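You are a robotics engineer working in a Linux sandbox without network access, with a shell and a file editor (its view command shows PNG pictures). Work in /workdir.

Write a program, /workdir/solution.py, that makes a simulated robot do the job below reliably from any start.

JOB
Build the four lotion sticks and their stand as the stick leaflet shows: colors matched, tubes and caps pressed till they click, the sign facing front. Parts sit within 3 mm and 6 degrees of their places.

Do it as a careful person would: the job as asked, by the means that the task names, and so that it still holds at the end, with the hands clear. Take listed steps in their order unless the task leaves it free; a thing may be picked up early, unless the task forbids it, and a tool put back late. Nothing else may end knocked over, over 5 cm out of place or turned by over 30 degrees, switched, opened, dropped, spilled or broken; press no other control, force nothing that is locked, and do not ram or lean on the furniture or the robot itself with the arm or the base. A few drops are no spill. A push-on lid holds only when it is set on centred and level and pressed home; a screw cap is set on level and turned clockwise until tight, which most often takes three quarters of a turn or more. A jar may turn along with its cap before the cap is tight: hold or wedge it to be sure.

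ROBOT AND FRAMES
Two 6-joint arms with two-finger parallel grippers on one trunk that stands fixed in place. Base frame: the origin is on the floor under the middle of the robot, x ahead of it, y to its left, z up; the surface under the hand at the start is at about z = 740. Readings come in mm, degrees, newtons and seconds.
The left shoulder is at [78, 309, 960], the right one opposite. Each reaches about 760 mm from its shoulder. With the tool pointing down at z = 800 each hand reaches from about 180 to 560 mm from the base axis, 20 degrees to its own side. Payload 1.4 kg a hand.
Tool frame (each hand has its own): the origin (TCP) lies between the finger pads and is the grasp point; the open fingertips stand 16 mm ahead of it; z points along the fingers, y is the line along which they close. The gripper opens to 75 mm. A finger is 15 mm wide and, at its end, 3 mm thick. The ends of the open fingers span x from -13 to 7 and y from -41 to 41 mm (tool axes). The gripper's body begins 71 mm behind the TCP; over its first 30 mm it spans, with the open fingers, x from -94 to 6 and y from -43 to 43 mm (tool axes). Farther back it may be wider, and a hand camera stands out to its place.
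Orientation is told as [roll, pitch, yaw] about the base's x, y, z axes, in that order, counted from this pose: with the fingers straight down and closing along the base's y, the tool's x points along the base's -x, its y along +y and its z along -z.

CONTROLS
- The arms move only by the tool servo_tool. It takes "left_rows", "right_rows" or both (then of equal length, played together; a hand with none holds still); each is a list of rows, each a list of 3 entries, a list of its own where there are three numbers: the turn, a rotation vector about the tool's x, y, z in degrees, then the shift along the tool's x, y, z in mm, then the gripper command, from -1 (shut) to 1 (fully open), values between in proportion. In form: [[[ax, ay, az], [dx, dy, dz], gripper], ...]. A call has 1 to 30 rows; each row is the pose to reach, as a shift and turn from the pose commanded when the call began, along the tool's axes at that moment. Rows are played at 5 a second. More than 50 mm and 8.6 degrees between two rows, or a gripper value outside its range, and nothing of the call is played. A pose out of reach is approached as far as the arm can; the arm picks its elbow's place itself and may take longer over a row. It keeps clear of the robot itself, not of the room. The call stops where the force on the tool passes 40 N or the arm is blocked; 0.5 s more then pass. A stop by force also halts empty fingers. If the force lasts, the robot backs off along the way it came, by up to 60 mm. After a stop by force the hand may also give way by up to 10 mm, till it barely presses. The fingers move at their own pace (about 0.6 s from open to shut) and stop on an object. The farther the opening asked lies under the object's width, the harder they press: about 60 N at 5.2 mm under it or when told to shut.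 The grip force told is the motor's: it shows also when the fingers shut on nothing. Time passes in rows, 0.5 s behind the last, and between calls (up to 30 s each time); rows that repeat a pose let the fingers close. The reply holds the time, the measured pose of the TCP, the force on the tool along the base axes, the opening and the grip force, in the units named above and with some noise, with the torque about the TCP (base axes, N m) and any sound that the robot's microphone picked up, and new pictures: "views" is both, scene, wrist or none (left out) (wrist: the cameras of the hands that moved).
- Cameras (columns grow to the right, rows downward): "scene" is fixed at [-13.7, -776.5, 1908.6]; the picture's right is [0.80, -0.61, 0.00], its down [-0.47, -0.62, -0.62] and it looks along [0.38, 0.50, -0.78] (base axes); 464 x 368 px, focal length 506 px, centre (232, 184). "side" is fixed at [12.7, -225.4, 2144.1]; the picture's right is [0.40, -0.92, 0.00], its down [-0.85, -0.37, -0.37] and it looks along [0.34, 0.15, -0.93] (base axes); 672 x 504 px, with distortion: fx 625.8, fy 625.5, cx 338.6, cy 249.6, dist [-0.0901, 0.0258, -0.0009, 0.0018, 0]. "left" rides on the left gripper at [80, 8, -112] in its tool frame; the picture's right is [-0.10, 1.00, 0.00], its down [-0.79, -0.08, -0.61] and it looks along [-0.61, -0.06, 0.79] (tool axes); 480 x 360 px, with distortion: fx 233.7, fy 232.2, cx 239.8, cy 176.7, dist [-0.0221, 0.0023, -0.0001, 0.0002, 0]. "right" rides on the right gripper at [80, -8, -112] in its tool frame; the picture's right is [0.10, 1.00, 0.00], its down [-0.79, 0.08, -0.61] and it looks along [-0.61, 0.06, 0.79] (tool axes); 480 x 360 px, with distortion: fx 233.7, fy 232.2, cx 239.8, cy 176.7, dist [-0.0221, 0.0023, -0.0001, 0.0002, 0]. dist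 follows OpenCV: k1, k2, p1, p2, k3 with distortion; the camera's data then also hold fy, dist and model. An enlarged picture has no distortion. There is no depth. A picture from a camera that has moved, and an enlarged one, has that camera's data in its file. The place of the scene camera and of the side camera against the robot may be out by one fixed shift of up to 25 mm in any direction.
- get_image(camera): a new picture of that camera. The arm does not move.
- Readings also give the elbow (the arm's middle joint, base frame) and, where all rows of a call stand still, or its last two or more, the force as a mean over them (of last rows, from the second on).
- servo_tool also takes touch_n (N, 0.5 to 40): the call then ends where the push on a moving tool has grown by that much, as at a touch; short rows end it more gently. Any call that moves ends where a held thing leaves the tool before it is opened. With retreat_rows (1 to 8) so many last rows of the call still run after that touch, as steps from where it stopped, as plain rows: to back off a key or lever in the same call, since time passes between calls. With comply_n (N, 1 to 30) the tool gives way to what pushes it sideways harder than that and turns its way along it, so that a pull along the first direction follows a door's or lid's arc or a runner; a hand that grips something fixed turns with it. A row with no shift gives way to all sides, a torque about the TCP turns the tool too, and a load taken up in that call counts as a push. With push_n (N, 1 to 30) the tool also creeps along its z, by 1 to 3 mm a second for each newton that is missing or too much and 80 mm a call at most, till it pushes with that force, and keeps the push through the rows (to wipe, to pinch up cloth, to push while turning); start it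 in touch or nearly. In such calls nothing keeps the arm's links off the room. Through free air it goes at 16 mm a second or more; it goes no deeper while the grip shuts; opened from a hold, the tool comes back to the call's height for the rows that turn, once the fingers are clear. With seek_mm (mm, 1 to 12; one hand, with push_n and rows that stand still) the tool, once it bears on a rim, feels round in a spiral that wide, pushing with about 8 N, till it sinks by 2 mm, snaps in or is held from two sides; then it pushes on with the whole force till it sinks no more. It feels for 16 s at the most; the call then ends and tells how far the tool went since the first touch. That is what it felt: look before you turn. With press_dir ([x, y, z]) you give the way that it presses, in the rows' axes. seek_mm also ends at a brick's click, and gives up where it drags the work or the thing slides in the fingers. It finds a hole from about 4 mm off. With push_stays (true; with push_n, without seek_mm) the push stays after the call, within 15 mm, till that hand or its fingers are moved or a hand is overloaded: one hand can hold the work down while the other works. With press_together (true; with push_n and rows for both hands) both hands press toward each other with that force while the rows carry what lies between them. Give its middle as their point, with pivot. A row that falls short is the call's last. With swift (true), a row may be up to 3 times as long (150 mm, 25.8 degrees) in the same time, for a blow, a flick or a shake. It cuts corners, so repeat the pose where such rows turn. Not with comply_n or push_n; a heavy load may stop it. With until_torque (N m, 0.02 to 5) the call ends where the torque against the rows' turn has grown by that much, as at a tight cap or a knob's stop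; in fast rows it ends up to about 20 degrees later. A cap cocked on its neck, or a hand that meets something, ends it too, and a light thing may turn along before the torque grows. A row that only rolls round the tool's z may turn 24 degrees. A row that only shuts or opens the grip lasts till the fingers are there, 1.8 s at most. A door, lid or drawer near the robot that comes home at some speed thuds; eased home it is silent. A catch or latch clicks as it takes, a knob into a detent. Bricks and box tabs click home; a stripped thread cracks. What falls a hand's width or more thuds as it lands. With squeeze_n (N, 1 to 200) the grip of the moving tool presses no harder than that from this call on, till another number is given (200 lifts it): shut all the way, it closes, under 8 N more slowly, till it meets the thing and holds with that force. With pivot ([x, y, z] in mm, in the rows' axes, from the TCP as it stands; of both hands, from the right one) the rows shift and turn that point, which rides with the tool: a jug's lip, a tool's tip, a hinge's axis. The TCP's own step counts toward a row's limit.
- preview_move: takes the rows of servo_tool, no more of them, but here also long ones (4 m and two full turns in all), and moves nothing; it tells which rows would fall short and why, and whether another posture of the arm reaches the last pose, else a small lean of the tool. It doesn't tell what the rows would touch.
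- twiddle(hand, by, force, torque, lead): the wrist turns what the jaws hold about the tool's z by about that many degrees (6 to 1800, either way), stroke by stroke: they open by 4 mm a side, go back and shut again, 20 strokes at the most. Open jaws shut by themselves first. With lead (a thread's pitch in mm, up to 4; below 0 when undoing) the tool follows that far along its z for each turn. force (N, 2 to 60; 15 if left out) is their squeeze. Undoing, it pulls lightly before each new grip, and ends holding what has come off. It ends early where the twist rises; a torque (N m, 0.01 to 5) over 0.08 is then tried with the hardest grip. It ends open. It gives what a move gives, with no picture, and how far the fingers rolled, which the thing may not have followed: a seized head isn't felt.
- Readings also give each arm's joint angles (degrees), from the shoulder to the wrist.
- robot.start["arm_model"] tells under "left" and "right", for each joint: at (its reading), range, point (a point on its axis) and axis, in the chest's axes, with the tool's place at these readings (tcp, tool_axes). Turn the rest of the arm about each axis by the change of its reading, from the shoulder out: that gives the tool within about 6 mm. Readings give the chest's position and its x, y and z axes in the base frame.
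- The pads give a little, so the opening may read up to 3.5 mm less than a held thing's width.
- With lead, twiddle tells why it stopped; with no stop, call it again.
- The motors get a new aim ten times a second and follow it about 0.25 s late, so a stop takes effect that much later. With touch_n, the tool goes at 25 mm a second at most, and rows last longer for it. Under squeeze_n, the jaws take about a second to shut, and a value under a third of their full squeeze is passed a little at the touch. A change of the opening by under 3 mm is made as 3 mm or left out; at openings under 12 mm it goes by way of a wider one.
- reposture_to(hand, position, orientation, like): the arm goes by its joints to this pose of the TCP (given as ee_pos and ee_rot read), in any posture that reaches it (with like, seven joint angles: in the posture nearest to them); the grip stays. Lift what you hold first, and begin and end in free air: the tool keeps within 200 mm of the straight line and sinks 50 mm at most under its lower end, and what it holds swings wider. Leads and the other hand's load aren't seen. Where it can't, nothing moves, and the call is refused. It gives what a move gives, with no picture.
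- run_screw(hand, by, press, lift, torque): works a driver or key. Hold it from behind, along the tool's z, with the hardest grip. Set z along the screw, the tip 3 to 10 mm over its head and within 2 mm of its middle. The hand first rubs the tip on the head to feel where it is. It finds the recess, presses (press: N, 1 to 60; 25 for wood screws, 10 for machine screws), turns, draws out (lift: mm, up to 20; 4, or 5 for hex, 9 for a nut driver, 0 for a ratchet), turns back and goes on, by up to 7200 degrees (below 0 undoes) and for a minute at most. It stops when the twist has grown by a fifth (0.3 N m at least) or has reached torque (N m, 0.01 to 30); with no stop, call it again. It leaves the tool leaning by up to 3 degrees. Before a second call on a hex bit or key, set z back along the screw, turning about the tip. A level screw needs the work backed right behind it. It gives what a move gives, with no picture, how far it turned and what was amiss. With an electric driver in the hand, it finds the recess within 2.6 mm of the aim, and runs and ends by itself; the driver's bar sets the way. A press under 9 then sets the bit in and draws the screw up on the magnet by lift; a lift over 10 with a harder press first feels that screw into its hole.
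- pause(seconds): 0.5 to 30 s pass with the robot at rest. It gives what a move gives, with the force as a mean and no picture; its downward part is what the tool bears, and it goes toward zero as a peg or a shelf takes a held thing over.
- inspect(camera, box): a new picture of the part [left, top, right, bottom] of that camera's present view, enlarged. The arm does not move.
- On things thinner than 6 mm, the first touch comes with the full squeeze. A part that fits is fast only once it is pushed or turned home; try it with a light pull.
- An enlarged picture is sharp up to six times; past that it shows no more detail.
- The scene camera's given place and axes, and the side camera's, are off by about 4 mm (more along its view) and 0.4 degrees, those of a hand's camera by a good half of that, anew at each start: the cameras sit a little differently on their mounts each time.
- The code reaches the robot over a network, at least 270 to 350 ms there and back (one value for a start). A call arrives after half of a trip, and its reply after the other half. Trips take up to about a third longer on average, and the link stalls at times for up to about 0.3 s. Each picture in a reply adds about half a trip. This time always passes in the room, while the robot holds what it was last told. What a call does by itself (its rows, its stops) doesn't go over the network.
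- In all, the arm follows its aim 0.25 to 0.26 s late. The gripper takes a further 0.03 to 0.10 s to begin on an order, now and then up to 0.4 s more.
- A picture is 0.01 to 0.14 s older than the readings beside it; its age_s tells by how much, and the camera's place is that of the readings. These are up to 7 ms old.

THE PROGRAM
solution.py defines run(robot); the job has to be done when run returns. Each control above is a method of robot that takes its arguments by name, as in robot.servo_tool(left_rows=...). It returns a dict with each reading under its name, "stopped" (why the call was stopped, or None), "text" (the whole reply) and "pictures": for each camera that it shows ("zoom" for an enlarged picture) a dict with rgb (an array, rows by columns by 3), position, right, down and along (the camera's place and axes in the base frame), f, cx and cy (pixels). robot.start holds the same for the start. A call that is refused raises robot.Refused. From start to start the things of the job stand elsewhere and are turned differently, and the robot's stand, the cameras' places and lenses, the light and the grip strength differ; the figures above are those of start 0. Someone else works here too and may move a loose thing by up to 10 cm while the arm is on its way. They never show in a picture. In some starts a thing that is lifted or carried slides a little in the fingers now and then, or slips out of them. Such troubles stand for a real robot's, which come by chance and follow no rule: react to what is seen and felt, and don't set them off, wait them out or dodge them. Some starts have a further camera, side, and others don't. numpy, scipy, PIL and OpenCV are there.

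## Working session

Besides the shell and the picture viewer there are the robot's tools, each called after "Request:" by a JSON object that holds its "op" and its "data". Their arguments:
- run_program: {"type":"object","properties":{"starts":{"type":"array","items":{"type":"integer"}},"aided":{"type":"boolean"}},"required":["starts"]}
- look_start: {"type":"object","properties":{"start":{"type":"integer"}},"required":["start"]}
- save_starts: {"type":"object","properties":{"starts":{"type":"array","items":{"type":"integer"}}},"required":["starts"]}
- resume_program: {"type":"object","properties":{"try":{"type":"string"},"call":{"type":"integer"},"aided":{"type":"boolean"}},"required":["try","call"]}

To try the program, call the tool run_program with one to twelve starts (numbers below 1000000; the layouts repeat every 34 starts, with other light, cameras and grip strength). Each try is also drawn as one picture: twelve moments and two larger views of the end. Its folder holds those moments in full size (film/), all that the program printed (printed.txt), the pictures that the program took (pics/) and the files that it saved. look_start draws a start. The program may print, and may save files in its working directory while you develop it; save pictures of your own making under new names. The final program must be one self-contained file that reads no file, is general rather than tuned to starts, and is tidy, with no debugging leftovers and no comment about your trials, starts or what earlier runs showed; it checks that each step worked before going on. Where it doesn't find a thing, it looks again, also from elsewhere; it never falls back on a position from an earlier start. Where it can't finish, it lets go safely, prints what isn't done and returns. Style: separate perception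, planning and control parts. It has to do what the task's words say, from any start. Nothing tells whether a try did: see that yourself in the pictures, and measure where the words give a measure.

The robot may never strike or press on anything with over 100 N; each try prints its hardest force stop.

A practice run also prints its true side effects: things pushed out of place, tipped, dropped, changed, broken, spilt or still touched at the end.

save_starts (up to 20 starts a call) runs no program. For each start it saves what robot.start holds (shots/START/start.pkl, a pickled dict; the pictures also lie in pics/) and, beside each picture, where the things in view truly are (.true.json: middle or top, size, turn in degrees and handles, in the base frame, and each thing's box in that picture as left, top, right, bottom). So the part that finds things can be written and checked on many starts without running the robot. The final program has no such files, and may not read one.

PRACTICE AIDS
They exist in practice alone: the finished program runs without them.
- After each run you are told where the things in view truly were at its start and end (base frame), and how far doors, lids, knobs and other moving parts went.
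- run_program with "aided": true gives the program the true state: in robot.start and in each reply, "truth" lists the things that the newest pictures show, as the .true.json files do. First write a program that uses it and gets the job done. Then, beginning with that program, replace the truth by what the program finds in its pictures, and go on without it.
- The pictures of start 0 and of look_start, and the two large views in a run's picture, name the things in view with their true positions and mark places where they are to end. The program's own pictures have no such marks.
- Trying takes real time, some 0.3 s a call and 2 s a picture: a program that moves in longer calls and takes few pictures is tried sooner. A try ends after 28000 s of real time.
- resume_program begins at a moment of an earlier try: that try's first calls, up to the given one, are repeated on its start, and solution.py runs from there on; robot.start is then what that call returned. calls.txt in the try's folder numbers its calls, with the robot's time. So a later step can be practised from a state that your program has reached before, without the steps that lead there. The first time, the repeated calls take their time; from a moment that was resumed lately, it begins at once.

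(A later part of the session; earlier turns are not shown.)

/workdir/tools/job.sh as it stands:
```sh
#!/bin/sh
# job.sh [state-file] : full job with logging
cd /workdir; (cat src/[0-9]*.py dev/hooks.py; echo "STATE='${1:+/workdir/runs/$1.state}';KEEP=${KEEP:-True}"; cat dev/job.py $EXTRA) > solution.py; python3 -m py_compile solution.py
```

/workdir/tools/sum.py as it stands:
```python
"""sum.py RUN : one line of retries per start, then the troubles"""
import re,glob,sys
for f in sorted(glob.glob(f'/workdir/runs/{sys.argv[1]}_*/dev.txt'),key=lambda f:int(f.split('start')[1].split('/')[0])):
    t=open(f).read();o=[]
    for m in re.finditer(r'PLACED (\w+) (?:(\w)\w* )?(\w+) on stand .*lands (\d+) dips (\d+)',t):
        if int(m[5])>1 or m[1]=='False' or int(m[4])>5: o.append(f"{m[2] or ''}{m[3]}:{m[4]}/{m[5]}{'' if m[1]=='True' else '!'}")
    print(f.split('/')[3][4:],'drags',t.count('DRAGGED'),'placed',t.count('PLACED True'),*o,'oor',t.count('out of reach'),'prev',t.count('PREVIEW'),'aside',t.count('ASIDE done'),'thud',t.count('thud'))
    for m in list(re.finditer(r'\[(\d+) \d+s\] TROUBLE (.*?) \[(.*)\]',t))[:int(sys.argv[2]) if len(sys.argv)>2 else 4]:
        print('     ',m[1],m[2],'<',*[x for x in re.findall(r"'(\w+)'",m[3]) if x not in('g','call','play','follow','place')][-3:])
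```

Request:
{"op": "run_program", "data": {"starts": [14,48,47]}}

```text
start 14: the program ran to its end; ended at 58 s after 51 calls; force stops 0; side effects: none; picture: runs/035_start14/film.png
truly, at the start (base frame, mm): counter stand middle [541.0, -142.0, 755.0], turned -78.0 degrees; purple twist dial middle [483.0, 157.0, 772.0], turned -96.0 degrees; purple balm refill middle [523.0, -557.0, 774.0], turned -88.0 degrees; green twist dial middle [496.0, 288.0, 772.0], turned -96.0 degrees; green balm refill middle [519.0, -425.0, 774.0], turned -88.0 degrees; orange twist dial middle [476.0, 91.0, 772.0], turned -96.0 degrees; orange balm refill middle [521.0, -491.0, 774.0], turned -88.0 degrees; blue twist dial middle [490.0, 222.0, 772.0], turned -96.0 degrees; blue balm refill middle [518.0, -359.0, 774.0], turned -88.0 degrees; slotted post middle [660.0, 222.0, 820.0], turned -96.0 degrees; slotted post middle [650.0, 123.0, 820.0], turned -96.0 degrees; wooden sign middle [615.0, -456.0, 775.0], turned -88.0 degrees; purple tube middle [564.0, 215.0, 771.0], turned -96.0 degrees; purple cap middle [443.0, -361.0, 760.0], turned -88.0 degrees; green tube middle [551.0, 83.0, 771.0], turned -96.0 degrees; green cap middle [446.0, -493.0, 760.0], turned -88.0 degrees
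truly, at the end (base frame, mm): counter stand middle [541.0, -142.0, 755.0], turned -78.0 degrees; purple twist dial middle [483.0, 157.0, 772.0], turned -96.0 degrees; purple balm refill middle [523.0, -557.0, 774.0], turned -88.0 degrees; green twist dial middle [496.0, 288.0, 772.0], turned -96.0 degrees; green balm refill middle [519.0, -425.0, 774.0], turned -88.0 degrees; orange twist dial middle [476.0, 91.0, 772.0], turned -96.0 degrees; orange balm refill middle [521.0, -491.0, 774.0], turned -88.0 degrees; blue twist dial middle [490.0, 222.0, 772.0], turned -96.0 degrees; blue balm refill middle [518.0, -359.0, 774.0], turned -88.0 degrees; slotted post middle [660.0, 222.0, 820.0], turned -96.0 degrees; slotted post middle [650.0, 123.0, 820.0], turned -96.0 degrees; wooden sign middle [615.0, -456.0, 775.0], turned -88.0 degrees; purple tube middle [564.0, 215.0, 771.0], turned -96.0 degrees; purple cap middle [443.0, -361.0, 760.0], turned -88.0 degrees; green tube middle [551.0, 83.0, 771.0], turned -96.0 degrees; green cap middle [446.0, -493.0, 760.0], turned -88.0 degrees
51 calls 58s cpu 19

start 48: the program ran to its end; ended at 56 s after 51 calls; force stops 0; side effects: none; picture: runs/035_start48/film.png
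truly, at the start (base frame, mm): counter stand middle [541.0, -142.0, 755.0], turned -78.0 degrees; purple twist dial middle [483.0, 157.0, 772.0], turned -96.0 degrees; purple balm refill middle [523.0, -557.0, 774.0], turned -88.0 degrees; green twist dial middle [496.0, 288.0, 772.0], turned -96.0 degrees; green balm refill middle [519.0, -425.0, 774.0], turned -88.0 degrees; orange twist dial middle [476.0, 91.0, 772.0], turned -96.0 degrees; orange balm refill middle [521.0, -491.0, 774.0], turned -88.0 degrees; blue twist dial middle [490.0, 222.0, 772.0], turned -96.0 degrees; blue balm refill middle [518.0, -359.0, 774.0], turned -88.0 degrees; slotted post middle [660.0, 222.0, 820.0], turned -96.0 degrees; slotted post middle [650.0, 123.0, 820.0], turned -96.0 degrees; wooden sign middle [615.0, -456.0, 775.0], turned -88.0 degrees; purple tube middle [564.0, 215.0, 771.0], turned -96.0 degrees; purple cap middle [443.0, -361.0, 760.0], turned -88.0 degrees; green tube middle [551.0, 83.0, 771.0], turned -96.0 degrees; green cap middle [446.0, -493.0, 760.0], turned -88.0 degrees
truly, at the end (base frame, mm): counter stand middle [541.0, -142.0, 755.0], turned -78.0 degrees; purple twist dial middle [483.0, 157.0, 772.0], turned -96.0 degrees; purple balm refill middle [523.0, -557.0, 774.0], turned -88.0 degrees; green twist dial middle [496.0, 288.0, 772.0], turned -96.0 degrees; green balm refill middle [519.0, -425.0, 774.0], turned -88.0 degrees; orange twist dial middle [476.0, 91.0, 772.0], turned -96.0 degrees; orange balm refill middle [521.0, -491.0, 774.0], turned -88.0 degrees; blue twist dial middle [490.0, 222.0, 772.0], turned -96.0 degrees; blue balm refill middle [518.0, -359.0, 774.0], turned -88.0 degrees; slotted post middle [660.0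, 222.0, 820.0], turned -96.0 degrees; slotted post middle [650.0, 123.0, 820.0], turned -96.0 degrees; wooden sign middle [615.0, -456.0, 775.0], turned -88.0 degrees; purple tube middle [564.0, 215.0, 771.0], turned -96.0 degrees; purple cap middle [443.0, -361.0, 760.0], turned -88.0 degrees; green tube middle [551.0, 83.0, 771.0], turned -96.0 degrees; green cap middle [446.0, -493.0, 760.0], turned -88.0 degrees
51 calls 56s cpu 18

start 47: the program ran to its end; ended at 57 s after 52 calls; force stops 0; side effects: none; picture: runs/035_start47/film.png
truly, at the start (base frame, mm): counter stand middle [586.0, 1.0, 755.0], turned -115.0 degrees; purple twist dial middle [503.0, 288.0, 772.0], turned -83.0 degrees; purple balm refill middle [541.0, -433.0, 774.0], turned -100.0 degrees; green twist dial middle [486.0, 419.0, 772.0], turned -83.0 degrees; green balm refill middle [563.0, -303.0, 774.0], turned -100.0 degrees; orange twist dial middle [512.0, 222.0, 772.0], turned -83.0 degrees; orange balm refill middle [552.0, -368.0, 774.0], turned -100.0 degrees; blue twist dial middle [495.0, 353.0, 772.0], turned -83.0 degrees; blue balm refill middle [574.0, -238.0, 774.0], turned -100.0 degrees; slotted post middle [661.0, 392.0, 820.0], turned -83.0 degrees; slotted post middle [674.0, 293.0, 820.0], turned -83.0 degrees; wooden sign middle [651.0, -351.0, 775.0], turned -100.0 degrees; purple tube middle [569.0, 363.0, 771.0], turned -83.0 degrees; purple cap middle [500.0, -225.0, 760.0], turned -100.0 degrees; green tube middle [586.0, 232.0, 771.0], turned -83.0 degrees; green cap middle [478.0, -355.0, 760.0], turned -100.0 degrees
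truly, at the end (base frame, mm): counter stand middle [586.0, 1.0, 755.0], turned -115.0 degrees; purple twist dial middle [503.0, 288.0, 772.0], turned -83.0 degrees; purple balm refill middle [541.0, -433.0, 774.0], turned -100.0 degrees; green twist dial middle [486.0, 419.0, 772.0], turned -83.0 degrees; green balm refill middle [563.0, -303.0, 774.0], turned -100.0 degrees; orange twist dial middle [512.0, 222.0, 772.0], turned -83.0 degrees; orange balm refill middle [552.0, -368.0, 774.0], turned -100.0 degrees; blue twist dial middle [495.0, 353.0, 772.0], turned -83.0 degrees; blue balm refill middle [574.0, -238.0, 774.0], turned -100.0 degrees; slotted post middle [661.0, 392.0, 820.0], turned -83.0 degrees; slotted post middle [674.0, 293.0, 820.0], turned -83.0 degrees; wooden sign middle [651.0, -351.0, 775.0], turned -100.0 degrees; purple tube middle [569.0, 363.0, 771.0], turned -83.0 degrees; purple cap middle [500.0, -225.0, 760.0], turned -100.0 degrees; green tube middle [586.0, 232.0, 771.0], turned -83.0 degrees; green cap middle [478.0, -355.0, 760.0], turned -100.0 degrees
52 calls 57s cpu 19
```

```bash
cd /workdir && for f in runs/035_*/dev.txt; do echo $f; grep -E "shade|Pos:.*\(1\)|find .* post|  (first|second) post|   purple tube" $f | cut -c1-100; done
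```

```text
runs/035_start14/dev.txt
[25 18s]   fit33 fPos:0.80 (1) seen 1.00 [-0.4 -0.1  0.1  0.  -0.   0.1] [ 3.3 -0.9 -0.6  0.  -0.1 -
[25 18s]   fit34 fPos:0.80 (1) seen 1.00 [-0.4 -0.1  0.1  0.  -0.   0.1] [ 3.5 -0.1 -0.6  0.  -0.1 -
[25 18s]   fit35 fPos:0.80 (1) seen 1.00 [-0.   0.7  0.1  0.  -0.  -0.2] [ 3.7 -1.5 -0.5  0.  -0.1  
[25 18s]   fit36 fPos:0.41 (1) seen 1.00 [ 0.1  0.5 -0.  -0.  -0.  -0.2] [ 1.9 -0.6 -0.  -0.   0.   
[25 18s]   fit37 fPos:0.50 (1) seen 1.00 [ 0.3  0.8 -0.  -0.  -0.  -0.3] [ 2.3  0.4  0.  -0.  -0.  1
[26 18s]   fit38 fPos:0.81 (1) seen 0.87 [ 0.   0.1  0.2 -0.  -0.  -0. ] [ 1.  -0.1 -0.5  0.  -0.1 -
[26 18s] shade 0.28 [124.3  95.2  61.8] [0.6899999976158142, 0.8100000023841858]
[26 18s] shade 1.02 [123.   96.4  64.8] [0.7400000095367432, 0.800000011920929]
[26 18s] shade 1.05 [131.3 103.5  68.1] [0.8600000143051147, 0.7400000095367432]
[26 18s] shade 1.02 [125.6  96.7  63.8] [0.699999988079071, 0.6600000262260437]
[26 18s] find first post True [668.6 221.2 745. ] 0
[26 18s] find second post False  
[30 30s]   fit41 sPos:0.67 (1) seen 0.88 [-0.1  0.2  0.3  0.   0.  -0.1] [ 4.6 -2.2 -0.1 -0.  -0.   
[30 30s]   fit42 sPos:0.67 (1) seen 0.88 [ 0.2  0.   0.3  0.   0.  -0.1] [ 0.1  0.7 -0.1 -0.  -0.   
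[30 30s]   fit43 sPos:0.69 (1) seen 0.87 [-0.2 -0.3 -0.   0.   0.   0.1] [ 0.3  0.9  0.1 -0.   0.  -
[30 30s]   fit44 sPos:0.86 (1) seen 0.91 [-0.2 -0.5  0.3  0.   0.   0.2] [  0.7   1.5  -0.2  -0.   -
[30 30s]   fit45 sPos:0.69 (1) seen 0.87 [ 0.6  0.2  0.   0.  -0.  -0.2] [-5.3  1.9  0.  -0.   0.   
[31 30s]   fit46 sPos:0.78 (1) seen 0.78 [ 0.1 -0.   0.5  0.   0.   0. ] [ 0.8 -0.3 -0.1 -0.  -0.1  
[31 30s] shade 0.3 [161.5 129.5  84.1] [0.9900000095367432, 0.9800000190734863]
[31 30s] shade 1.09 [149.7 122.2  79.9] [0.9900000095367432, 0.9900000095367432]
[31 30s] shade 1.06 [166.  136.4  88.8] [0.9800000190734863, 0.9800000190734863]
[31 30s] shade 1.01 [158.6 127.2  83.3] [0.9800000190734863, 1.0]
[31 30s] find second post True [656.8 122.3 745. ] 0
[51 58s]     purple tube [572.5 216.8 745. ] yaw -96.3 lean 0.0
[51 58s]     first post [669.3 224.4 745. ] yaw -95.2 lean 0.1
[51 58s]     second post [658.5 124.2 745. ] yaw -99.4 lean 0.1
runs/035_start47/dev.txt
[25 18s]   fit35 fPos:0.80 (1) seen 1.00 [-0.2  0.1  0.1  0.   0.  -0.1] [ 2.5  1.1 -0.2 -0.1 -0.   
[25 18s]   fit36 fPos:0.80 (1) seen 1.00 [ 0.2  0.3  0.1  0.   0.  -0.1] [-2.5 -1.5 -0.2 -0.1 -0.   
[25 18s]   fit37 fPos:0.80 (1) seen 1.00 [ 0.7 -0.9  0.1 -0.   0.1  0.3] [-4.5  0.4  0.4  0.  -0.  -
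[25 18s]   fit38 fPos:0.82 (1) seen 1.00 [ 0.7  0.9  0.   0.   0.1 -0.3] [-5.2 -2.5  0.7 -0.1  0.  1
[25 18s]   fit39 fPos:0.42 (1) seen 1.00 [ 0.2  0.1 -0.   0.  -0.  -0. ] [-3.2 -0.3 -0.  -0.   0.   
[26 18s]   fit40 fPos:0.79 (1) seen 0.87 [ 0.7 -0.9 -0.  -0.   0.1  0.2] [-3.3  0.5  1.3 -0.   0.   
[26 18s] shade 1.21 [99.4 80.8 49.8] [0.9100000262260437, 0.9700000286102295]
[26 18s] shade 1.08 [127.5 104.7  65.2] [0.9800000190734863, 0.9700000286102295]
[26 18s] shade 1.02 [118.2  96.2  60.7] [0.9700000286102295, 0.9900000095367432]
[26 18s] shade 0.32 [118.3  96.4  60.6] [0.9700000286102295, 1.0]
[26 18s] find first post True [667.6 282.  745.1] 0
[27 18s]   fit41 sPos:0.75 (1) seen 0.70 [-0.1 -0.5  0.1  0.   0.   0.2] [ 1.9 -0.8 -0.  -0.  -0.  -
[27 18s]   fit42 sPos:0.75 (1) seen 0.70 [-0.  -0.6  0.1  0.   0.   0.1] [ 1.4  1.9 -0.  -0.  -0.  -
[27 18s]   fit43 sPos:0.75 (1) seen 0.70 [-0.6  0.4  0.1  0.   0.  -0.2] [ 8.1  1.6 -0.1 -0.  -0.   
[27 18s]   fit44 sPos:0.71 (1) seen 0.76 [ 0.2 -1.1 -0.  -0.   0.   0.4] [ -0.2  -1.5   0.2   0.    
[27 18s]   fit45 sPos:0.79 (1) seen 0.67 [ 0.1 -1.6  0.  -0.   0.   0.5] [ -0.1  -0.1   0.    0.    
[28 18s]   fit46 sPos:0.71 (1) seen 0.59 [ 0.1  0.  -0.  -0.   0.   0. ] [-0.2 -0.   0.1  0.   0.  -
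[28 18s] shade 0.25 [98.2 76.3 47.4] [0.6700000166893005, 0.7900000214576721]
[28 18s] shade 2.35 [98.9 78.6 50.1] [0.7799999713897705, 0.10999999940395355]
[28 18s] shade 1.1 [47.4 44.  34.3] [0.3799999952316284, 0.5600000023841858]
[28 18s] shade 2.1 [37.9 36.7 30.1] [0.25999999046325684, 0.5799999833106995]
[28 18s] find second post True [655.4 382.8 745. ] 0
[52 57s]     purple tube [567.8 356.4 745. ] yaw -82.9 lean 0.0
[52 57s]     first post [669.4 286.3 745.1] yaw -84.9 lean 0.1
[52 57s]     second post [657.2 384.9 745. ] yaw -69.4 lean 0.0
runs/035_start48/dev.txt
[25 18s]   fit36 fPos:0.85 (1) seen 1.00 [-0.3 -0.1  0.2  0.  -0.   0.1] [ 1.7 -0.7 -0.6  0.  -0.1 -
[25 18s]   fit37 fPos:0.85 (1) seen 1.00 [-0.2 -0.2  0.2  0.  -0.   0.1] [ 0.5  0.6 -0.6  0.  -0.1 -
[25 18s]   fit38 fPos:0.83 (1) seen 1.00 [ 0.2  0.7  0.1  0.  -0.  -0.2] [ 0.8 -0.8 -0.5 -0.  -0.1  
[25 18s]   fit39 fPos:0.44 (1) seen 1.00 [ 0.2  0.2 -0.  -0.  -0.  -0.1] [-1.2  0.5 -0.   0.   0.   
[25 18s]   fit40 fPos:0.85 (1) seen 1.00 [-0.6 -1.   0.2  0.  -0.   0.4] [  0.3   2.   -0.6   0.   -
[26 18s]   fit41 fPos:0.79 (1) seen 0.89 [-0.   0.1  0.2  0.   0.  -0. ] [ 1.  -0.1 -0.4  0.  -0.1 -
[26 18s] shade 0.31 [136.1 104.5  68.9] [0.7300000190734863, 0.8199999928474426]
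[26 18s] shade 1.0 [133.7 104.5  70.2] [0.7699999809265137, 0.8299999833106995]
[26 18s] shade 1.06 [144.2 112.6  74.2] [0.8600000143051147, 0.7300000190734863]
[26 18s] shade 1.04 [137.7 106.   70.2] [0.7400000095367432, 0.7300000190734863]
[26 18s] find first post True [670.4 219.2 745. ] 0
[26 18s] find second post False  
[30 30s]   fit43 sPos:0.67 (1) seen 0.87 [-0.6 -0.1 -0.1  0.   0.   0.1] [ 6.  -2.2  0.1 -0.   0.  -
[30 30s]   fit44 sPos:0.68 (1) seen 0.91 [ 0.3  0.1  0.3 -0.   0.  -0.1] [ 0.3  0.7 -0.2  0.  -0.1  
[30 30s]   fit45 sPos:0.86 (1) seen 0.92 [-0.1 -0.4  0.4  0.   0.   0.2] [  0.7   1.5  -0.2  -0.   -
[30 30s]   fit46 sPos:0.67 (1) seen 0.87 [-0.6 -0.2 -0.   0.   0.   0.1] [ 6.  -1.1  0.1 -0.   0.  -
[30 30s]   fit47 sPos:0.66 (1) seen 0.79 [-0.2  0.4 -0.1 -0.  -0.  -0.1] [ 2.8 -1.3 -0.1  0.   0.   
[31 30s]   fit48 sPos:0.81 (1) seen 0.79 [0.1 0.1 0.5 0.  0.  0. ] [ 1.1 -0.4 -0.3  0.  -0.1  0.4]
[31 30s] shade 0.3 [160.5 128.2  83.1] [0.9900000095367432, 0.9900000095367432]
[31 30s] shade 1.06 [149.4 121.8  78.7] [1.0, 0.9900000095367432]
[31 30s] shade 1.06 [163.9 133.6  88.1] [0.9800000190734863, 0.9800000190734863]
[31 30s] shade 1.01 [156.3 124.5  81.6] [0.9700000286102295, 0.9900000095367432]
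[31 30s] find second post True [659.4 120.4 745. ] 0
[51 56s]     purple tube [574.3 214.5 745. ] yaw -96.4 lean 0.0
[51 56s]     first post [671.1 221.8 745. ] yaw -95.5 lean 0.1
[51 56s]     second post [660.8 121.7 745. ] yaw -99.2 lean 0.1
```

```bash
cd /workdir && KEEP=False tools/job.sh
```

```text
(no output)
```

Request:
{"op": "run_program", "data": {"starts": [48,36,37,38,47,51]}}

```text
start 48: the program ran to its end; ended at 1288 s after 866 calls; force stops 0; side effects: none; picture: runs/036_start48/film.png
truly, at the start (base frame, mm): counter stand middle [541.0, -142.0, 755.0], turned -78.0 degrees; purple twist dial middle [483.0, 157.0, 772.0], turned -96.0 degrees; purple balm refill middle [523.0, -557.0, 774.0], turned -88.0 degrees; green twist dial middle [496.0, 288.0, 772.0], turned -96.0 degrees; green balm refill middle [519.0, -425.0, 774.0], turned -88.0 degrees; orange twist dial middle [476.0, 91.0, 772.0], turned -96.0 degrees; orange balm refill middle [521.0, -491.0, 774.0], turned -88.0 degrees; blue twist dial middle [490.0, 222.0, 772.0], turned -96.0 degrees; blue balm refill middle [518.0, -359.0, 774.0], turned -88.0 degrees; slotted post middle [660.0, 222.0, 820.0], turned -96.0 degrees; slotted post middle [650.0, 123.0, 820.0], turned -96.0 degrees; wooden sign middle [615.0, -456.0, 775.0], turned -88.0 degrees; purple tube middle [564.0, 215.0, 771.0], turned -96.0 degrees; purple cap middle [443.0, -361.0, 760.0], turned -88.0 degrees; green tube middle [551.0, 83.0, 771.0], turned -96.0 degrees; green cap middle [446.0, -493.0, 760.0], turned -88.0 degrees
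truly, at the end (base frame, mm): counter stand middle [288.0, -19.0, 755.0], turned -90.0 degrees; purple twist dial middle [277.0, 69.0, 790.0], turned -123.0 degrees; purple balm refill middle [277.0, 69.0, 817.0], turned 0.0 degrees; green twist dial middle [277.0, 10.0, 790.0], turned -144.0 degrees; green balm refill middle [277.0, 11.0, 817.0], turned -16.0 degrees; orange twist dial middle [277.0, -48.0, 790.0], turned -128.0 degrees; orange balm refill middle [277.0, -48.0, 817.0], turned -21.0 degrees; blue twist dial middle [277.0, -106.0, 790.0], turned -142.0 degrees; blue balm refill middle [278.0, -106.0, 817.0], turned -47.0 degrees; slotted post middle [323.0, 81.0, 826.0], turned -90.0 degrees; slotted post middle [324.0, -119.0, 826.0], turned 90.0 degrees; wooden sign middle [323.0, -18.0, 881.0], turned -90.0 degrees; purple tube middle [277.0, 69.0, 807.0], turned -88.0 degrees; purple cap middle [277.0, 69.0, 838.0], turned -14.0 degrees; green tube middle [277.0, 10.0, 807.0], turned -88.0 degrees; green cap middle [277.0, 10.0, 838.0], turned 2.0 degrees
row 1 steps farther than a row can; nothing moved
the right hand can't reach [ 593. -462.  844.]
All parts are in place.
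865 calls 1287s cpu 169

start 36: the program ran to its end; ended at 1171 s after 829 calls; force stops 0; side effects: none; picture: runs/036_start36/film.png
truly, at the start (base frame, mm): counter stand middle [544.0, -1.0, 755.0], turned -83.0 degrees; purple twist dial middle [442.0, 318.0, 772.0], turned -90.0 degrees; purple balm refill middle [502.0, -409.0, 774.0], turned -89.0 degrees; green twist dial middle [443.0, 450.0, 772.0], turned -90.0 degrees; green balm refill middle [501.0, -277.0, 774.0], turned -89.0 degrees; orange twist dial middle [442.0, 252.0, 772.0], turned -90.0 degrees; orange balm refill middle [502.0, -343.0, 774.0], turned -89.0 degrees; blue twist dial middle [443.0, 384.0, 772.0], turned -90.0 degrees; blue balm refill middle [500.0, -211.0, 774.0], turned -89.0 degrees; slotted post middle [613.0, 400.0, 820.0], turned -90.0 degrees; slotted post middle [612.0, 300.0, 820.0], turned -90.0 degrees; wooden sign middle [596.0, -309.0, 775.0], turned -89.0 degrees; purple tube middle [518.0, 384.0, 771.0], turned -90.0 degrees; purple cap middle [425.0, -212.0, 760.0], turned -89.0 degrees; green tube middle [517.0, 252.0, 771.0], turned -90.0 degrees; green cap middle [427.0, -344.0, 760.0], turned -89.0 degrees
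truly, at the end (base frame, mm): counter stand middle [287.0, -10.0, 755.0], turned -89.0 degrees; purple twist dial middle [274.0, 77.0, 790.0], turned -130.0 degrees; purple balm refill middle [274.0, 77.0, 817.0], turned -13.0 degrees; green twist dial middle [275.0, 19.0, 790.0], turned -165.0 degrees; green balm refill middle [275.0, 19.0, 817.0], turned -26.0 degrees; orange twist dial middle [276.0, -39.0, 790.0], turned -150.0 degrees; orange balm refill middle [276.0, -38.0, 817.0], turned -43.0 degrees; blue twist dial middle [277.0, -97.0, 790.0], turned -165.0 degrees; blue balm refill middle [277.0, -97.0, 817.0], turned -64.0 degrees; slotted post middle [324.0, -109.0, 826.0], turned 92.0 degrees; slotted post middle [320.0, 90.0, 826.0], turned -88.0 degrees; wooden sign middle [322.0, -9.0, 881.0], turned -89.0 degrees; purple tube middle [274.0, 77.0, 807.0], turned -85.0 degrees; purple cap middle [274.0, 77.0, 838.0], turned -43.0 degrees; green tube middle [275.0, 19.0, 807.0], turned -90.0 degrees; green cap middle [275.0, 19.0, 838.0], turned -28.0 degrees
All parts are in place.
829 calls 1171s cpu 168

start 37: the program ran to its end; ended at 1217 s after 854 calls; force stops 0; side effects: none; picture: runs/036_start37/film.png
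truly, at the start (base frame, mm): counter stand middle [501.0, -13.0, 755.0], turned 17.0 degrees; purple twist dial middle [439.0, 271.0, 772.0], turned -94.0 degrees; purple balm refill middle [545.0, -428.0, 774.0], turned -88.0 degrees; green twist dial middle [448.0, 402.0, 772.0], turned -94.0 degrees; green balm refill middle [539.0, -297.0, 774.0], turned -88.0 degrees; orange twist dial middle [435.0, 205.0, 772.0], turned -94.0 degrees; orange balm refill middle [542.0, -363.0, 774.0], turned -88.0 degrees; blue twist dial middle [444.0, 336.0, 772.0], turned -94.0 degrees; blue balm refill middle [537.0, -231.0, 774.0], turned -88.0 degrees; slotted post middle [614.0, 343.0, 820.0], turned -94.0 degrees; slotted post middle [608.0, 243.0, 820.0], turned -94.0 degrees; wooden sign middle [636.0, -326.0, 775.0], turned -88.0 degrees; purple tube middle [518.0, 332.0, 771.0], turned -94.0 degrees; purple cap middle [462.0, -234.0, 760.0], turned -88.0 degrees; green tube middle [510.0, 200.0, 771.0], turned -94.0 degrees; green cap middle [467.0, -366.0, 760.0], turned -88.0 degrees
truly, at the end (base frame, mm): counter stand middle [310.0, -14.0, 755.0], turned -91.0 degrees; purple twist dial middle [300.0, 73.0, 790.0], turned -138.0 degrees; purple balm refill middle [300.0, 73.0, 817.0], turned -12.0 degrees; green twist dial middle [299.0, 15.0, 790.0], turned -152.0 degrees; green balm refill middle [300.0, 15.0, 817.0], turned -23.0 degrees; orange twist dial middle [298.0, -43.0, 790.0], turned -141.0 degrees; orange balm refill middle [298.0, -42.0, 817.0], turned -26.0 degrees; blue twist dial middle [298.0, -100.0, 790.0], turned -159.0 degrees; blue balm refill middle [298.0, -101.0, 817.0], turned -57.0 degrees; slotted post middle [347.0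, 86.0, 826.0], turned -90.0 degrees; slotted post middle [344.0, -115.0, 826.0], turned 91.0 degrees; wooden sign middle [345.0, -13.0, 881.0], turned -91.0 degrees; purple tube middle [300.0, 73.0, 807.0], turned -95.0 degrees; purple cap middle [300.0, 73.0, 838.0], turned -43.0 degrees; green tube middle [299.0, 15.0, 807.0], turned -91.0 degrees; green cap middle [299.0, 15.0, 838.0], turned -16.0 degrees
the orange tube isn't where it was
the second post doesn't go home
All parts are in place.
854 calls 1217s cpu 171

start 38: the program ran to its end; ended at 1184 s after 851 calls; force stops 0; side effects: none; picture: runs/036_start38/film.png
truly, at the start (base frame, mm): counter stand middle [484.0, 14.0, 755.0], turned -56.0 degrees; purple twist dial middle [467.0, 298.0, 772.0], turned -91.0 degrees; purple balm refill middle [547.0, -434.0, 774.0], turned -89.0 degrees; green twist dial middle [470.0, 430.0, 772.0], turned -91.0 degrees; green balm refill middle [544.0, -302.0, 774.0], turned -89.0 degrees; orange twist dial middle [465.0, 233.0, 772.0], turned -91.0 degrees; orange balm refill middle [545.0, -368.0, 774.0], turned -89.0 degrees; blue twist dial middle [469.0, 364.0, 772.0], turned -91.0 degrees; blue balm refill middle [542.0, -236.0, 774.0], turned -89.0 degrees; slotted post middle [639.0, 377.0, 820.0], turned -91.0 degrees; slotted post middle [636.0, 277.0, 820.0], turned -91.0 degrees; wooden sign middle [640.0, -333.0, 775.0], turned -89.0 degrees; purple tube middle [544.0, 363.0, 771.0], turned -91.0 degrees; purple cap middle [467.0, -238.0, 760.0], turned -89.0 degrees; green tube middle [540.0, 231.0, 771.0], turned -91.0 degrees; green cap middle [470.0, -370.0, 760.0], turned -89.0 degrees
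truly, at the end (base frame, mm): counter stand middle [288.0, -13.0, 755.0], turned -91.0 degrees; purple twist dial middle [278.0, 75.0, 790.0], turned -141.0 degrees; purple balm refill middle [278.0, 75.0, 817.0], turned -15.0 degrees; green twist dial middle [277.0, 16.0, 790.0], turned -152.0 degrees; green balm refill middle [278.0, 16.0, 817.0], turned -25.0 degrees; orange twist dial middle [276.0, -41.0, 790.0], turned -153.0 degrees; orange balm refill middle [276.0, -41.0, 817.0], turned -47.0 degrees; blue twist dial middle [275.0, -99.0, 790.0], turned -165.0 degrees; blue balm refill middle [275.0, -99.0, 817.0], turned -64.0 degrees; slotted post middle [321.0, -114.0, 826.0], turned 89.0 degrees; slotted post middle [325.0, 87.0, 826.0], turned -91.0 degrees; wooden sign middle [323.0, -13.0, 881.0], turned -91.0 degrees; purple tube middle [278.0, 75.0, 807.0], turned -92.0 degrees; purple cap middle [278.0, 75.0, 838.0], turned -44.0 degrees; green tube middle [277.0, 16.0, 807.0], turned -100.0 degrees; green cap middle [277.0, 16.0, 838.0], turned -18.0 degrees
the orange dial isn't where it was
All parts are in place.
851 calls 1184s cpu 161

start 47: the program ran to its end; ended at 1768 s after 1174 calls; force stops 0; side effects: none; picture: runs/036_start47/film.png
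truly, at the start (base frame, mm): counter stand middle [586.0, 1.0, 755.0], turned -115.0 degrees; purple twist dial middle [503.0, 288.0, 772.0], turned -83.0 degrees; purple balm refill middle [541.0, -433.0, 774.0], turned -100.0 degrees; green twist dial middle [486.0, 419.0, 772.0], turned -83.0 degrees; green balm refill middle [563.0, -303.0, 774.0], turned -100.0 degrees; orange twist dial middle [512.0, 222.0, 772.0], turned -83.0 degrees; orange balm refill middle [552.0, -368.0, 774.0], turned -100.0 degrees; blue twist dial middle [495.0, 353.0, 772.0], turned -83.0 degrees; blue balm refill middle [574.0, -238.0, 774.0], turned -100.0 degrees; slotted post middle [661.0, 392.0, 820.0], turned -83.0 degrees; slotted post middle [674.0, 293.0, 820.0], turned -83.0 degrees; wooden sign middle [651.0, -351.0, 775.0], turned -100.0 degrees; purple tube middle [569.0, 363.0, 771.0], turned -83.0 degrees; purple cap middle [500.0, -225.0, 760.0], turned -100.0 degrees; green tube middle [586.0, 232.0, 771.0], turned -83.0 degrees; green cap middle [478.0, -355.0, 760.0], turned -100.0 degrees
truly, at the end (base frame, mm): counter stand middle [300.0, -8.0, 755.0], turned -89.0 degrees; purple twist dial middle [287.0, 80.0, 790.0], turned -127.0 degrees; purple balm refill middle [287.0, 80.0, 817.0], turned -21.0 degrees; green twist dial middle [288.0, 21.0, 790.0], turned -158.0 degrees; green balm refill middle [288.0, 22.0, 817.0], turned -38.0 degrees; orange twist dial middle [288.0, -37.0, 790.0], turned -132.0 degrees; orange balm refill middle [289.0, -37.0, 817.0], turned -43.0 degrees; blue twist dial middle [289.0, -94.0, 790.0], turned -142.0 degrees; blue balm refill middle [289.0, -95.0, 817.0], turned -52.0 degrees; slotted post middle [337.0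, -107.0, 826.0], turned 92.0 degrees; slotted post middle [333.0, 93.0, 826.0], turned -89.0 degrees; wooden sign middle [334.0, -7.0, 881.0], turned -89.0 degrees; purple tube middle [287.0, 80.0, 807.0], turned -89.0 degrees; purple cap middle [287.0, 80.0, 838.0], turned -54.0 degrees; green tube middle [288.0, 21.0, 807.0], turned -88.0 degrees; green cap middle [288.0, 21.0, 838.0], turned -38.0 degrees
the blue tube isn't where it was
the blue tube doesn't go in
the blue tube doesn't go in
the blue tube doesn't go in
the blue tube doesn't go in
All parts are in place.
1174 calls 1767s cpu 292

start 51: the program ran to its end; ended at 1173 s after 795 calls; force stops 0; side effects: none; picture: runs/036_start51/film.png
truly, at the start (base frame, mm): counter stand middle [521.0, -159.0, 755.0], turned -134.0 degrees; purple twist dial middle [437.0, 134.0, 772.0], turned -98.0 degrees; purple balm refill middle [521.0, -553.0, 774.0], turned -89.0 degrees; green twist dial middle [456.0, 264.0, 772.0], turned -98.0 degrees; green balm refill middle [519.0, -421.0, 774.0], turned -89.0 degrees; orange twist dial middle [428.0, 68.0, 772.0], turned -98.0 degrees; orange balm refill middle [520.0, -487.0, 774.0], turned -89.0 degrees; blue twist dial middle [447.0, 199.0, 772.0], turned -98.0 degrees; blue balm refill middle [517.0, -355.0, 774.0], turned -89.0 degrees; slotted post middle [617.0, 192.0, 820.0], turned -98.0 degrees; slotted post middle [603.0, 93.0, 820.0], turned -98.0 degrees; wooden sign middle [614.0, -452.0, 775.0], turned -89.0 degrees; purple tube middle [521.0, 188.0, 771.0], turned -98.0 degrees; purple cap middle [442.0, -356.0, 760.0], turned -89.0 degrees; green tube middle [502.0, 58.0, 771.0], turned -98.0 degrees; green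 cap middle [445.0, -488.0, 760.0], turned -89.0 degrees
truly, at the end (base frame, mm): counter stand middle [292.0, -10.0, 755.0], turned -90.0 degrees; purple twist dial middle [280.0, 78.0, 790.0], turned -115.0 degrees; purple balm refill middle [280.0, 77.0, 817.0], turned 0.0 degrees; green twist dial middle [281.0, 19.0, 790.0], turned -146.0 degrees; green balm refill middle [280.0, 19.0, 817.0], turned -13.0 degrees; orange twist dial middle [281.0, -38.0, 790.0], turned -128.0 degrees; orange balm refill middle [280.0, -39.0, 817.0], turned -29.0 degrees; blue twist dial middle [281.0, -97.0, 790.0], turned -143.0 degrees; blue balm refill middle [281.0, -96.0, 817.0], turned -50.0 degrees; slotted post middle [326.0, 91.0, 826.0], turned -90.0 degrees; slotted post middle [328.0, -109.0, 826.0], turned 92.0 degrees; wooden sign middle [326.0, -8.0, 881.0], turned -90.0 degrees; purple tube middle [280.0, 78.0, 807.0], turned -89.0 degrees; purple cap middle [280.0, 78.0, 838.0], turned -13.0 degrees; green tube middle [281.0, 19.0, 807.0], turned -89.0 degrees; green cap middle [281.0, 19.0, 838.0], turned 3.0 degrees
All parts are in place.
795 calls 1173s cpu 160
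```

```bash
cd /workdir; python3 tools/sum.py 036 3; grep -c "leant" runs/036_*/dev.txt | tr '\n' ' '
```

```text
start36 drags 1 placed 19 bcap:4/2 spost:1/1! oor 0 prev 0 aside 0 thud 0
start37 drags 1 placed 19 fpost:2/2 spost:6/2! oor 0 prev 12 aside 0 thud 0
      242 the orange tube isn't where it was < assemble take approach
      694 the second post doesn't go home < assemble fit press
start38 drags 1 placed 19 fpost:4/2 spost:2/1! oor 0 prev 0 aside 0 thud 0
      135 the orange dial isn't where it was < assemble take approach
start47 drags 2 placed 19 btube:51/33 pcap:4/2 spost:2/1! spost:7/1 oor 35 prev 0 aside 1 thud 0
      299 the blue tube isn't where it was < assemble take approach
      378 the blue tube doesn't go in < assemble fit enter
      445 the blue tube doesn't go in < assemble fit enter
start48 drags 1 placed 19 btube:6/1 spost:3/1! oor 0 prev 0 aside 1 thud 0
      661 row 1 steps farther than a row can; nothing moved < aim land _answer
      799 the right hand can't reach < assemble take line
start51 drags 1 placed 19 pcap:3/2 fpost:2/2 spost:2/1! oor 0 prev 0 aside 0 thud 0
runs/036_start36/dev.txt:0 runs/036_start37/dev.txt:0 runs/036_start38/dev.txt:0 runs/036_start47/dev.txt:0 runs/036_start48/dev.txt:0 runs/036_start51/dev.txt:0 
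```

```bash
cd /workdir && awk '/===== blue tube/{p=1} p{print}' runs/036_start47/dev.txt | grep -v "  fit" | sed -E 's/ +/ /g' | cut -c1-190 | head -60
```

```text
[296 437s] ===== blue tube left tilt 15 headings -8 -14
[298 443s] L n=15 [297.9 346.4 -30.8] err [-1.9 3.1 4.5] at [557.3 293.6 829.3] F [-6. -1. 0.7] w 52.1 0.1 
[299 443s] TROUBLE the blue tube isn't where it was ['place', 'g', 'assemble', 'g', 'take', 'approach']
[300 446s] L n=9 [-0.2 -0. 70. ] err [ 1.7 0.3 -2.7] at [558.9 293.9 896.5] F [-4.3 0. -2.4] w 52.1 0.1 
[300 446s] SAVED recover300 after call 300
[300 446s] LOCATE blue tube [[ 0.1 1. 0. 574.6]
 [ -1. 0.1 -0. 289. ]
 [ -0. -0. 1. 744.9]
 [ 0. 0. 0. 1. ]]
[302 446s] find blue tube True [638.9 237.9 745. ] 0
[302 446s] ===== blue tube left tilt 38 headings 37 31
[304 451s] L n=8 [ 51.4 -78.7 -81.3] err [-2.7 -3.1 1.3] at [609.8 215. 814.6] F [-7.6 2.6 0.6] w 52.1 0.1 
[306 453s] L n=3 [ 13.3 16. -19.5] err [-0.4 1.3 0.6] at [623. 230.6 796.4] F [-6.4 0.9 0.6] w 52.1 0.1 
[308 455s] L n=2 [ 9.3 4.6 -12.6] err [1.2 0.7 1.2] at [632.8 236. 784.4] F [-7.1 1.8 0. ] w 52.1 0.0 
[309 456s] L n=1 [ 1.6 1.6 -5.9] err [-1.4 -0.9 -0.8] at [633. 236.7 777.7] F [-8.4 1.3 0.7] w 52.1 0.1 
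[310 457s] L n=1 [1.4 0.9 0.8] err [0.5 1. 0.4] at [634.9 238.5 778.9] F [ 0. -0.4 1. ] w 52.1 0.0 
[311 458s] L n=1 [-0.5 -1. -0.4] err [ 0.2 0.9 -0.1] at [634.6 238.4 778.4] F [ 0.6 -0.7 0.8] w 52.1 0.1 
[312 459s] L n=1 [-0.2 -1. 0.1] err [-1.4 -0.4 -3.8] at [633. 237.1 774.7] F [-1.4 0.2 -1.7] w 52.1 0.0 
[313 460s] L n=1 [1.4 0.4 3.8] err [ 2.1 -0.6 1.8] at [636.6 236.8 780.2] F [-2.7 0.4 -0.7] w 52.1 0.0 
[314 463s] L n=2 [0. 0. 0.] squeeze_n=12 err [ 0.2 -0.3 1.1] at [636.8 236.6 781.3] F [-3.8 1.8 -0.3] w 29.4 12.3 
[315 466s] L n=7 [ 0. -0. 40.] err [ 0.1 -0.4 -3.4] at [636.9 236.2 817.9] F [-1.5 0.2 -1.3] w 29.4 12.4 
[316 467s] L n=2 [0. 0. 0.] squeeze_n=40 err [-1.2 0.9 -0.3] at [635.7 237.1 817.5] F [ 6.7 -1.6 -0.3] w 28.8 37.2 
[317 467s] held [18.2 0.2 28.8] [-0.9 -0.2 -0. ] 28.8
[319 473s] L n=19 [-361.2 -352.2 53.9] err [-0.1 -3. 0.4] at [ 280.1 -106.6 876.1] F [ 0.7 -3.4 -0.9] w 28.8 37.0 
[321 473s] come blue tube 11 [ 1.8 -3.9 55.8] [-0.3 0.4 0.3] grasp [18.2 0.2 29. ] F [ 0.7 -3.4 -0.9] lean 0.2
[322 476s] L n=2 [ -2.1 3.7 -10.9] err [-0. 1.4 -1. ] at [ 279.1 -102.4 861.7] F [ 1.8 -5.2 0.1] w 28.8 36.9 
[323 476s] come blue tube 11 [ 0.6 2.1 43.7] [ 0.1 -0.1 0.2] grasp [18.2 0.2 29.1] F [ 1.8 -5.2 0.1] lean 0.2
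[324 479s] L n=5 [ -0.5 -2.1 -26.7] err [0.5 0.8 3.7] at [ 279.4 -103.1 838.5] F [0.2 0.2 0.6] w 28.8 36.5 
[325 482s] L n=8 [ -0.4 -0.8 -11.5] err [-0.3 -1. 1.6] at [ 278.7 -104.8 828.7] F [-1.3 1.8 1.7] w 28.8 36.4 
[326 482s] aim blue tube 10 [-0.6 -1. 11.3] [-0.3 0.1 -0.1] grasp [18.3 0.2 29. ] F [-1.3 1.8 1.7] lean 0.0
[327 486s] L n=8 [ 0.5 0.9 -1.8] err [ 0.6 -0.2 2.8] at [ 279.4 -104.4 829.8] F [ 0.9 -4.9 3.1] w 28.8 37.2 
[328 486s] aim blue tube 11 [ 0.8 -0.9 12.3] [-0. -0.2 -0.2] grasp [18.4 0.2 29. ] F [ 0.9 -4.9 3.1] lean 0.1
[329 490s] L n=8 [-0.4 0.6 -1.7] err [1.4 0.6 1.7] at [ 280.5 -103.6 829.7] F [-0.5 2. 1.6] w 28.8 37.5 
[330 490s] aim blue tube 11 [ 0.9 -0.1 12.7] [ 0.3 -0.2 -0.1] grasp [18.4 0.2 28.9] F [-0.5 2. 1.6] lean 0.4
[331 492s] L n=7 [ 0. -0. -9.2] err [-0.1 0. 9.1] at [ 279.7 -103.8 830. ] F [-1. 1.6 1.4] w 28.8 36.7 left hand out of reach, approached as far as the arm can: row 3 (row 3: the arm would m
[332 492s] dip blue tube 10 [ 0.7 0.4 12.7] [ 0.3 -0.1 -0.1] grasp [18.4 0.2 28.9] F [-1. 1.6 1.4] lean 0.0
[333 495s] L n=1 [-0. 0. 2.3] err [ 0.3 0.2 -1.8] at [ 280. -103.7 830.6] F [ 1.2 -2.6 0.3] w 28.8 37.2 
[334 495s] enter blue tube 10 [ 0.7 0.3 12.7] [ 0.2 -0. -0.1] grasp [18.4 0.2 29. ] F [ 1.2 -2.6 0.3] lean 0.0
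[335 499s] L n=8 [-0.7 -0.2 -3.2] err [-0. 0. 2.2] at [ 279.2 -103.9 829.2] F [-0.1 -3.5 1.8] w 28.8 36.5 
[336 499s] aim blue tube 11 [ 0.2 -0. 12.2] [ 0.1 0.2 -0. ] grasp [18.4 0.2 28.8] F [-0.1 -3.5 1.8] lean 0.2
[337 502s] L n=7 [ 0. -0. -8.7] err [-0. 0. 8.7] at [ 279.5 -103.8 829.5] F [-0.2 -2.5 2.3] w 28.8 37.3 left hand out of reach, approached as far as the arm can: row 3 (row 3: the arm would 
[338 502s] dip blue tube 10 [ 0.2 0.3 12.1] [ 0.1 0.2 -0. ] grasp [18.5 0.2 28.8] F [-0.2 -2.5 2.3] lean 0.0
[339 505s] L n=1 [-0. 0. 2.9] err [ 0.2 0.1 -2.6] at [ 279.7 -103.7 829.8] F [ 0. -1.2 -1.3] w 28.8 36.2 
[340 505s] enter blue tube 10 [ 0.3 0.4 12.1] [ 0.1 0.1 -0. ] grasp [18.4 0.2 28.9] F [ 0. -1.2 -1.3] lean 0.0
[341 510s] L n=8 [-0.4 -0.3 -2.6] err [-0.1 0.2 2.5] at [ 279.2 -103.8 829.4] F [ 1.3 -3.5 3.2] w 28.8 36.7 
[342 510s] aim blue tube 10 [ 0.5 0.5 12.5] [-0.2 -0.2 0. ] grasp [18.4 0.2 28.9] F [ 1.3 -3.5 3.2] lean 0.0
[343 513s] L n=7 [ 0. -0. -9.] err [-0.1 0. 9. ] at [ 279.4 -103.6 829.8] F [ 0.3 -2.4 3.3] w 28.8 36.5 left hand out of reach, approached as far as the arm can: row 3 (row 3: the arm would 
[344 513s] dip blue tube 11 [ 0.5 0.1 12.4] [-0.2 -0.1 0.1] grasp [18.4 0.2 28.9] F [ 0.3 -2.4 3.3] lean 0.3
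[345 515s] L n=1 [-0. 0. 2.6] err [ 0.1 0.3 -1.9] at [ 279.6 -103.2 830.4] F [ 1.7 -5.6 -1. ] w 28.8 35.9 
[346 515s] enter blue tube 11 [ 0.4 0.1 12.5] [-0.2 -0.1 0.1] grasp [18.5 0.2 28.9] F [ 1.7 -5.6 -1. ] lean 0.3
[347 518s] L n=8 [-0.3 -0.2 -3. ] err [-0.6 -0.5 2.4] at [ 278.7 -104. 829.4] F [ 0.6 -1.2 3.2] w 28.8 36.5 
[348 518s] aim blue tube 11 [-0.8 -0.3 12.5] [0. 0.2 0. ] grasp [18.5 0.2 28.8] F [ 0.6 -1.2 3.2] lean 0.3
[349 521s] L n=7 [ 0. -0. -9.] err [-0.1 0. 8.9] at [ 278.5 -103.8 829.7] F [-0.8 -2.1 2.9] w 28.8 36.6 left hand out of reach, approached as far as the arm can: row 3 (row 3: the arm would 
[350 521s] dip blue tube 10 [-0.9 0.1 12.5] [0. 0.2 0. ] grasp [18.5 0.2 28.8] F [-0.8 -2.1 2.9] lean 0.0
[351 523s] L n=1 [-0. 0. 2.5] err [ 0. 0.4 -1.9] at [ 278.5 -103.4 830.4] F [ 1. -3.7 -0.9] w 28.8 36.7 
[352 523s] enter blue tube 11 [-0.9 -0.3 12.5] [0.1 0.1 0.1] grasp [18.5 0.3 28.9] F [ 1. -3.7 -0.9] lean 0.3
[353 527s] L n=8 [ 0.9 0.3 -3. ] err [0.4 0.3 2.3] at [ 279.8 -103. 829.3] F [-0.5 1.7 1.8] w 28.8 37.0 
[354 527s] aim blue tube 11 [ 0.2 0.7 12.3] [0.1 0.2 0.1] grasp [18.4 0.3 28.9] F [-0.5 1.7 1.8] lean 0.3
[355 529s] L n=7 [ 0. -0. -8.8] err [-0. 0. 8.9] at [ 279.6 -102.7 829.8] F [-1. 1.3 1.7] w 28.8 35.9 left hand out of reach, approached as far as the arm can: row 3 (row 3: the arm would me
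[356 529s] dip blue tube 11 [ 0.1 0.7 12.4] [0.1 0.2 0. ] grasp [18.5 0.3 28.9] F [-1. 1.3 1.7] lean 0.2
```

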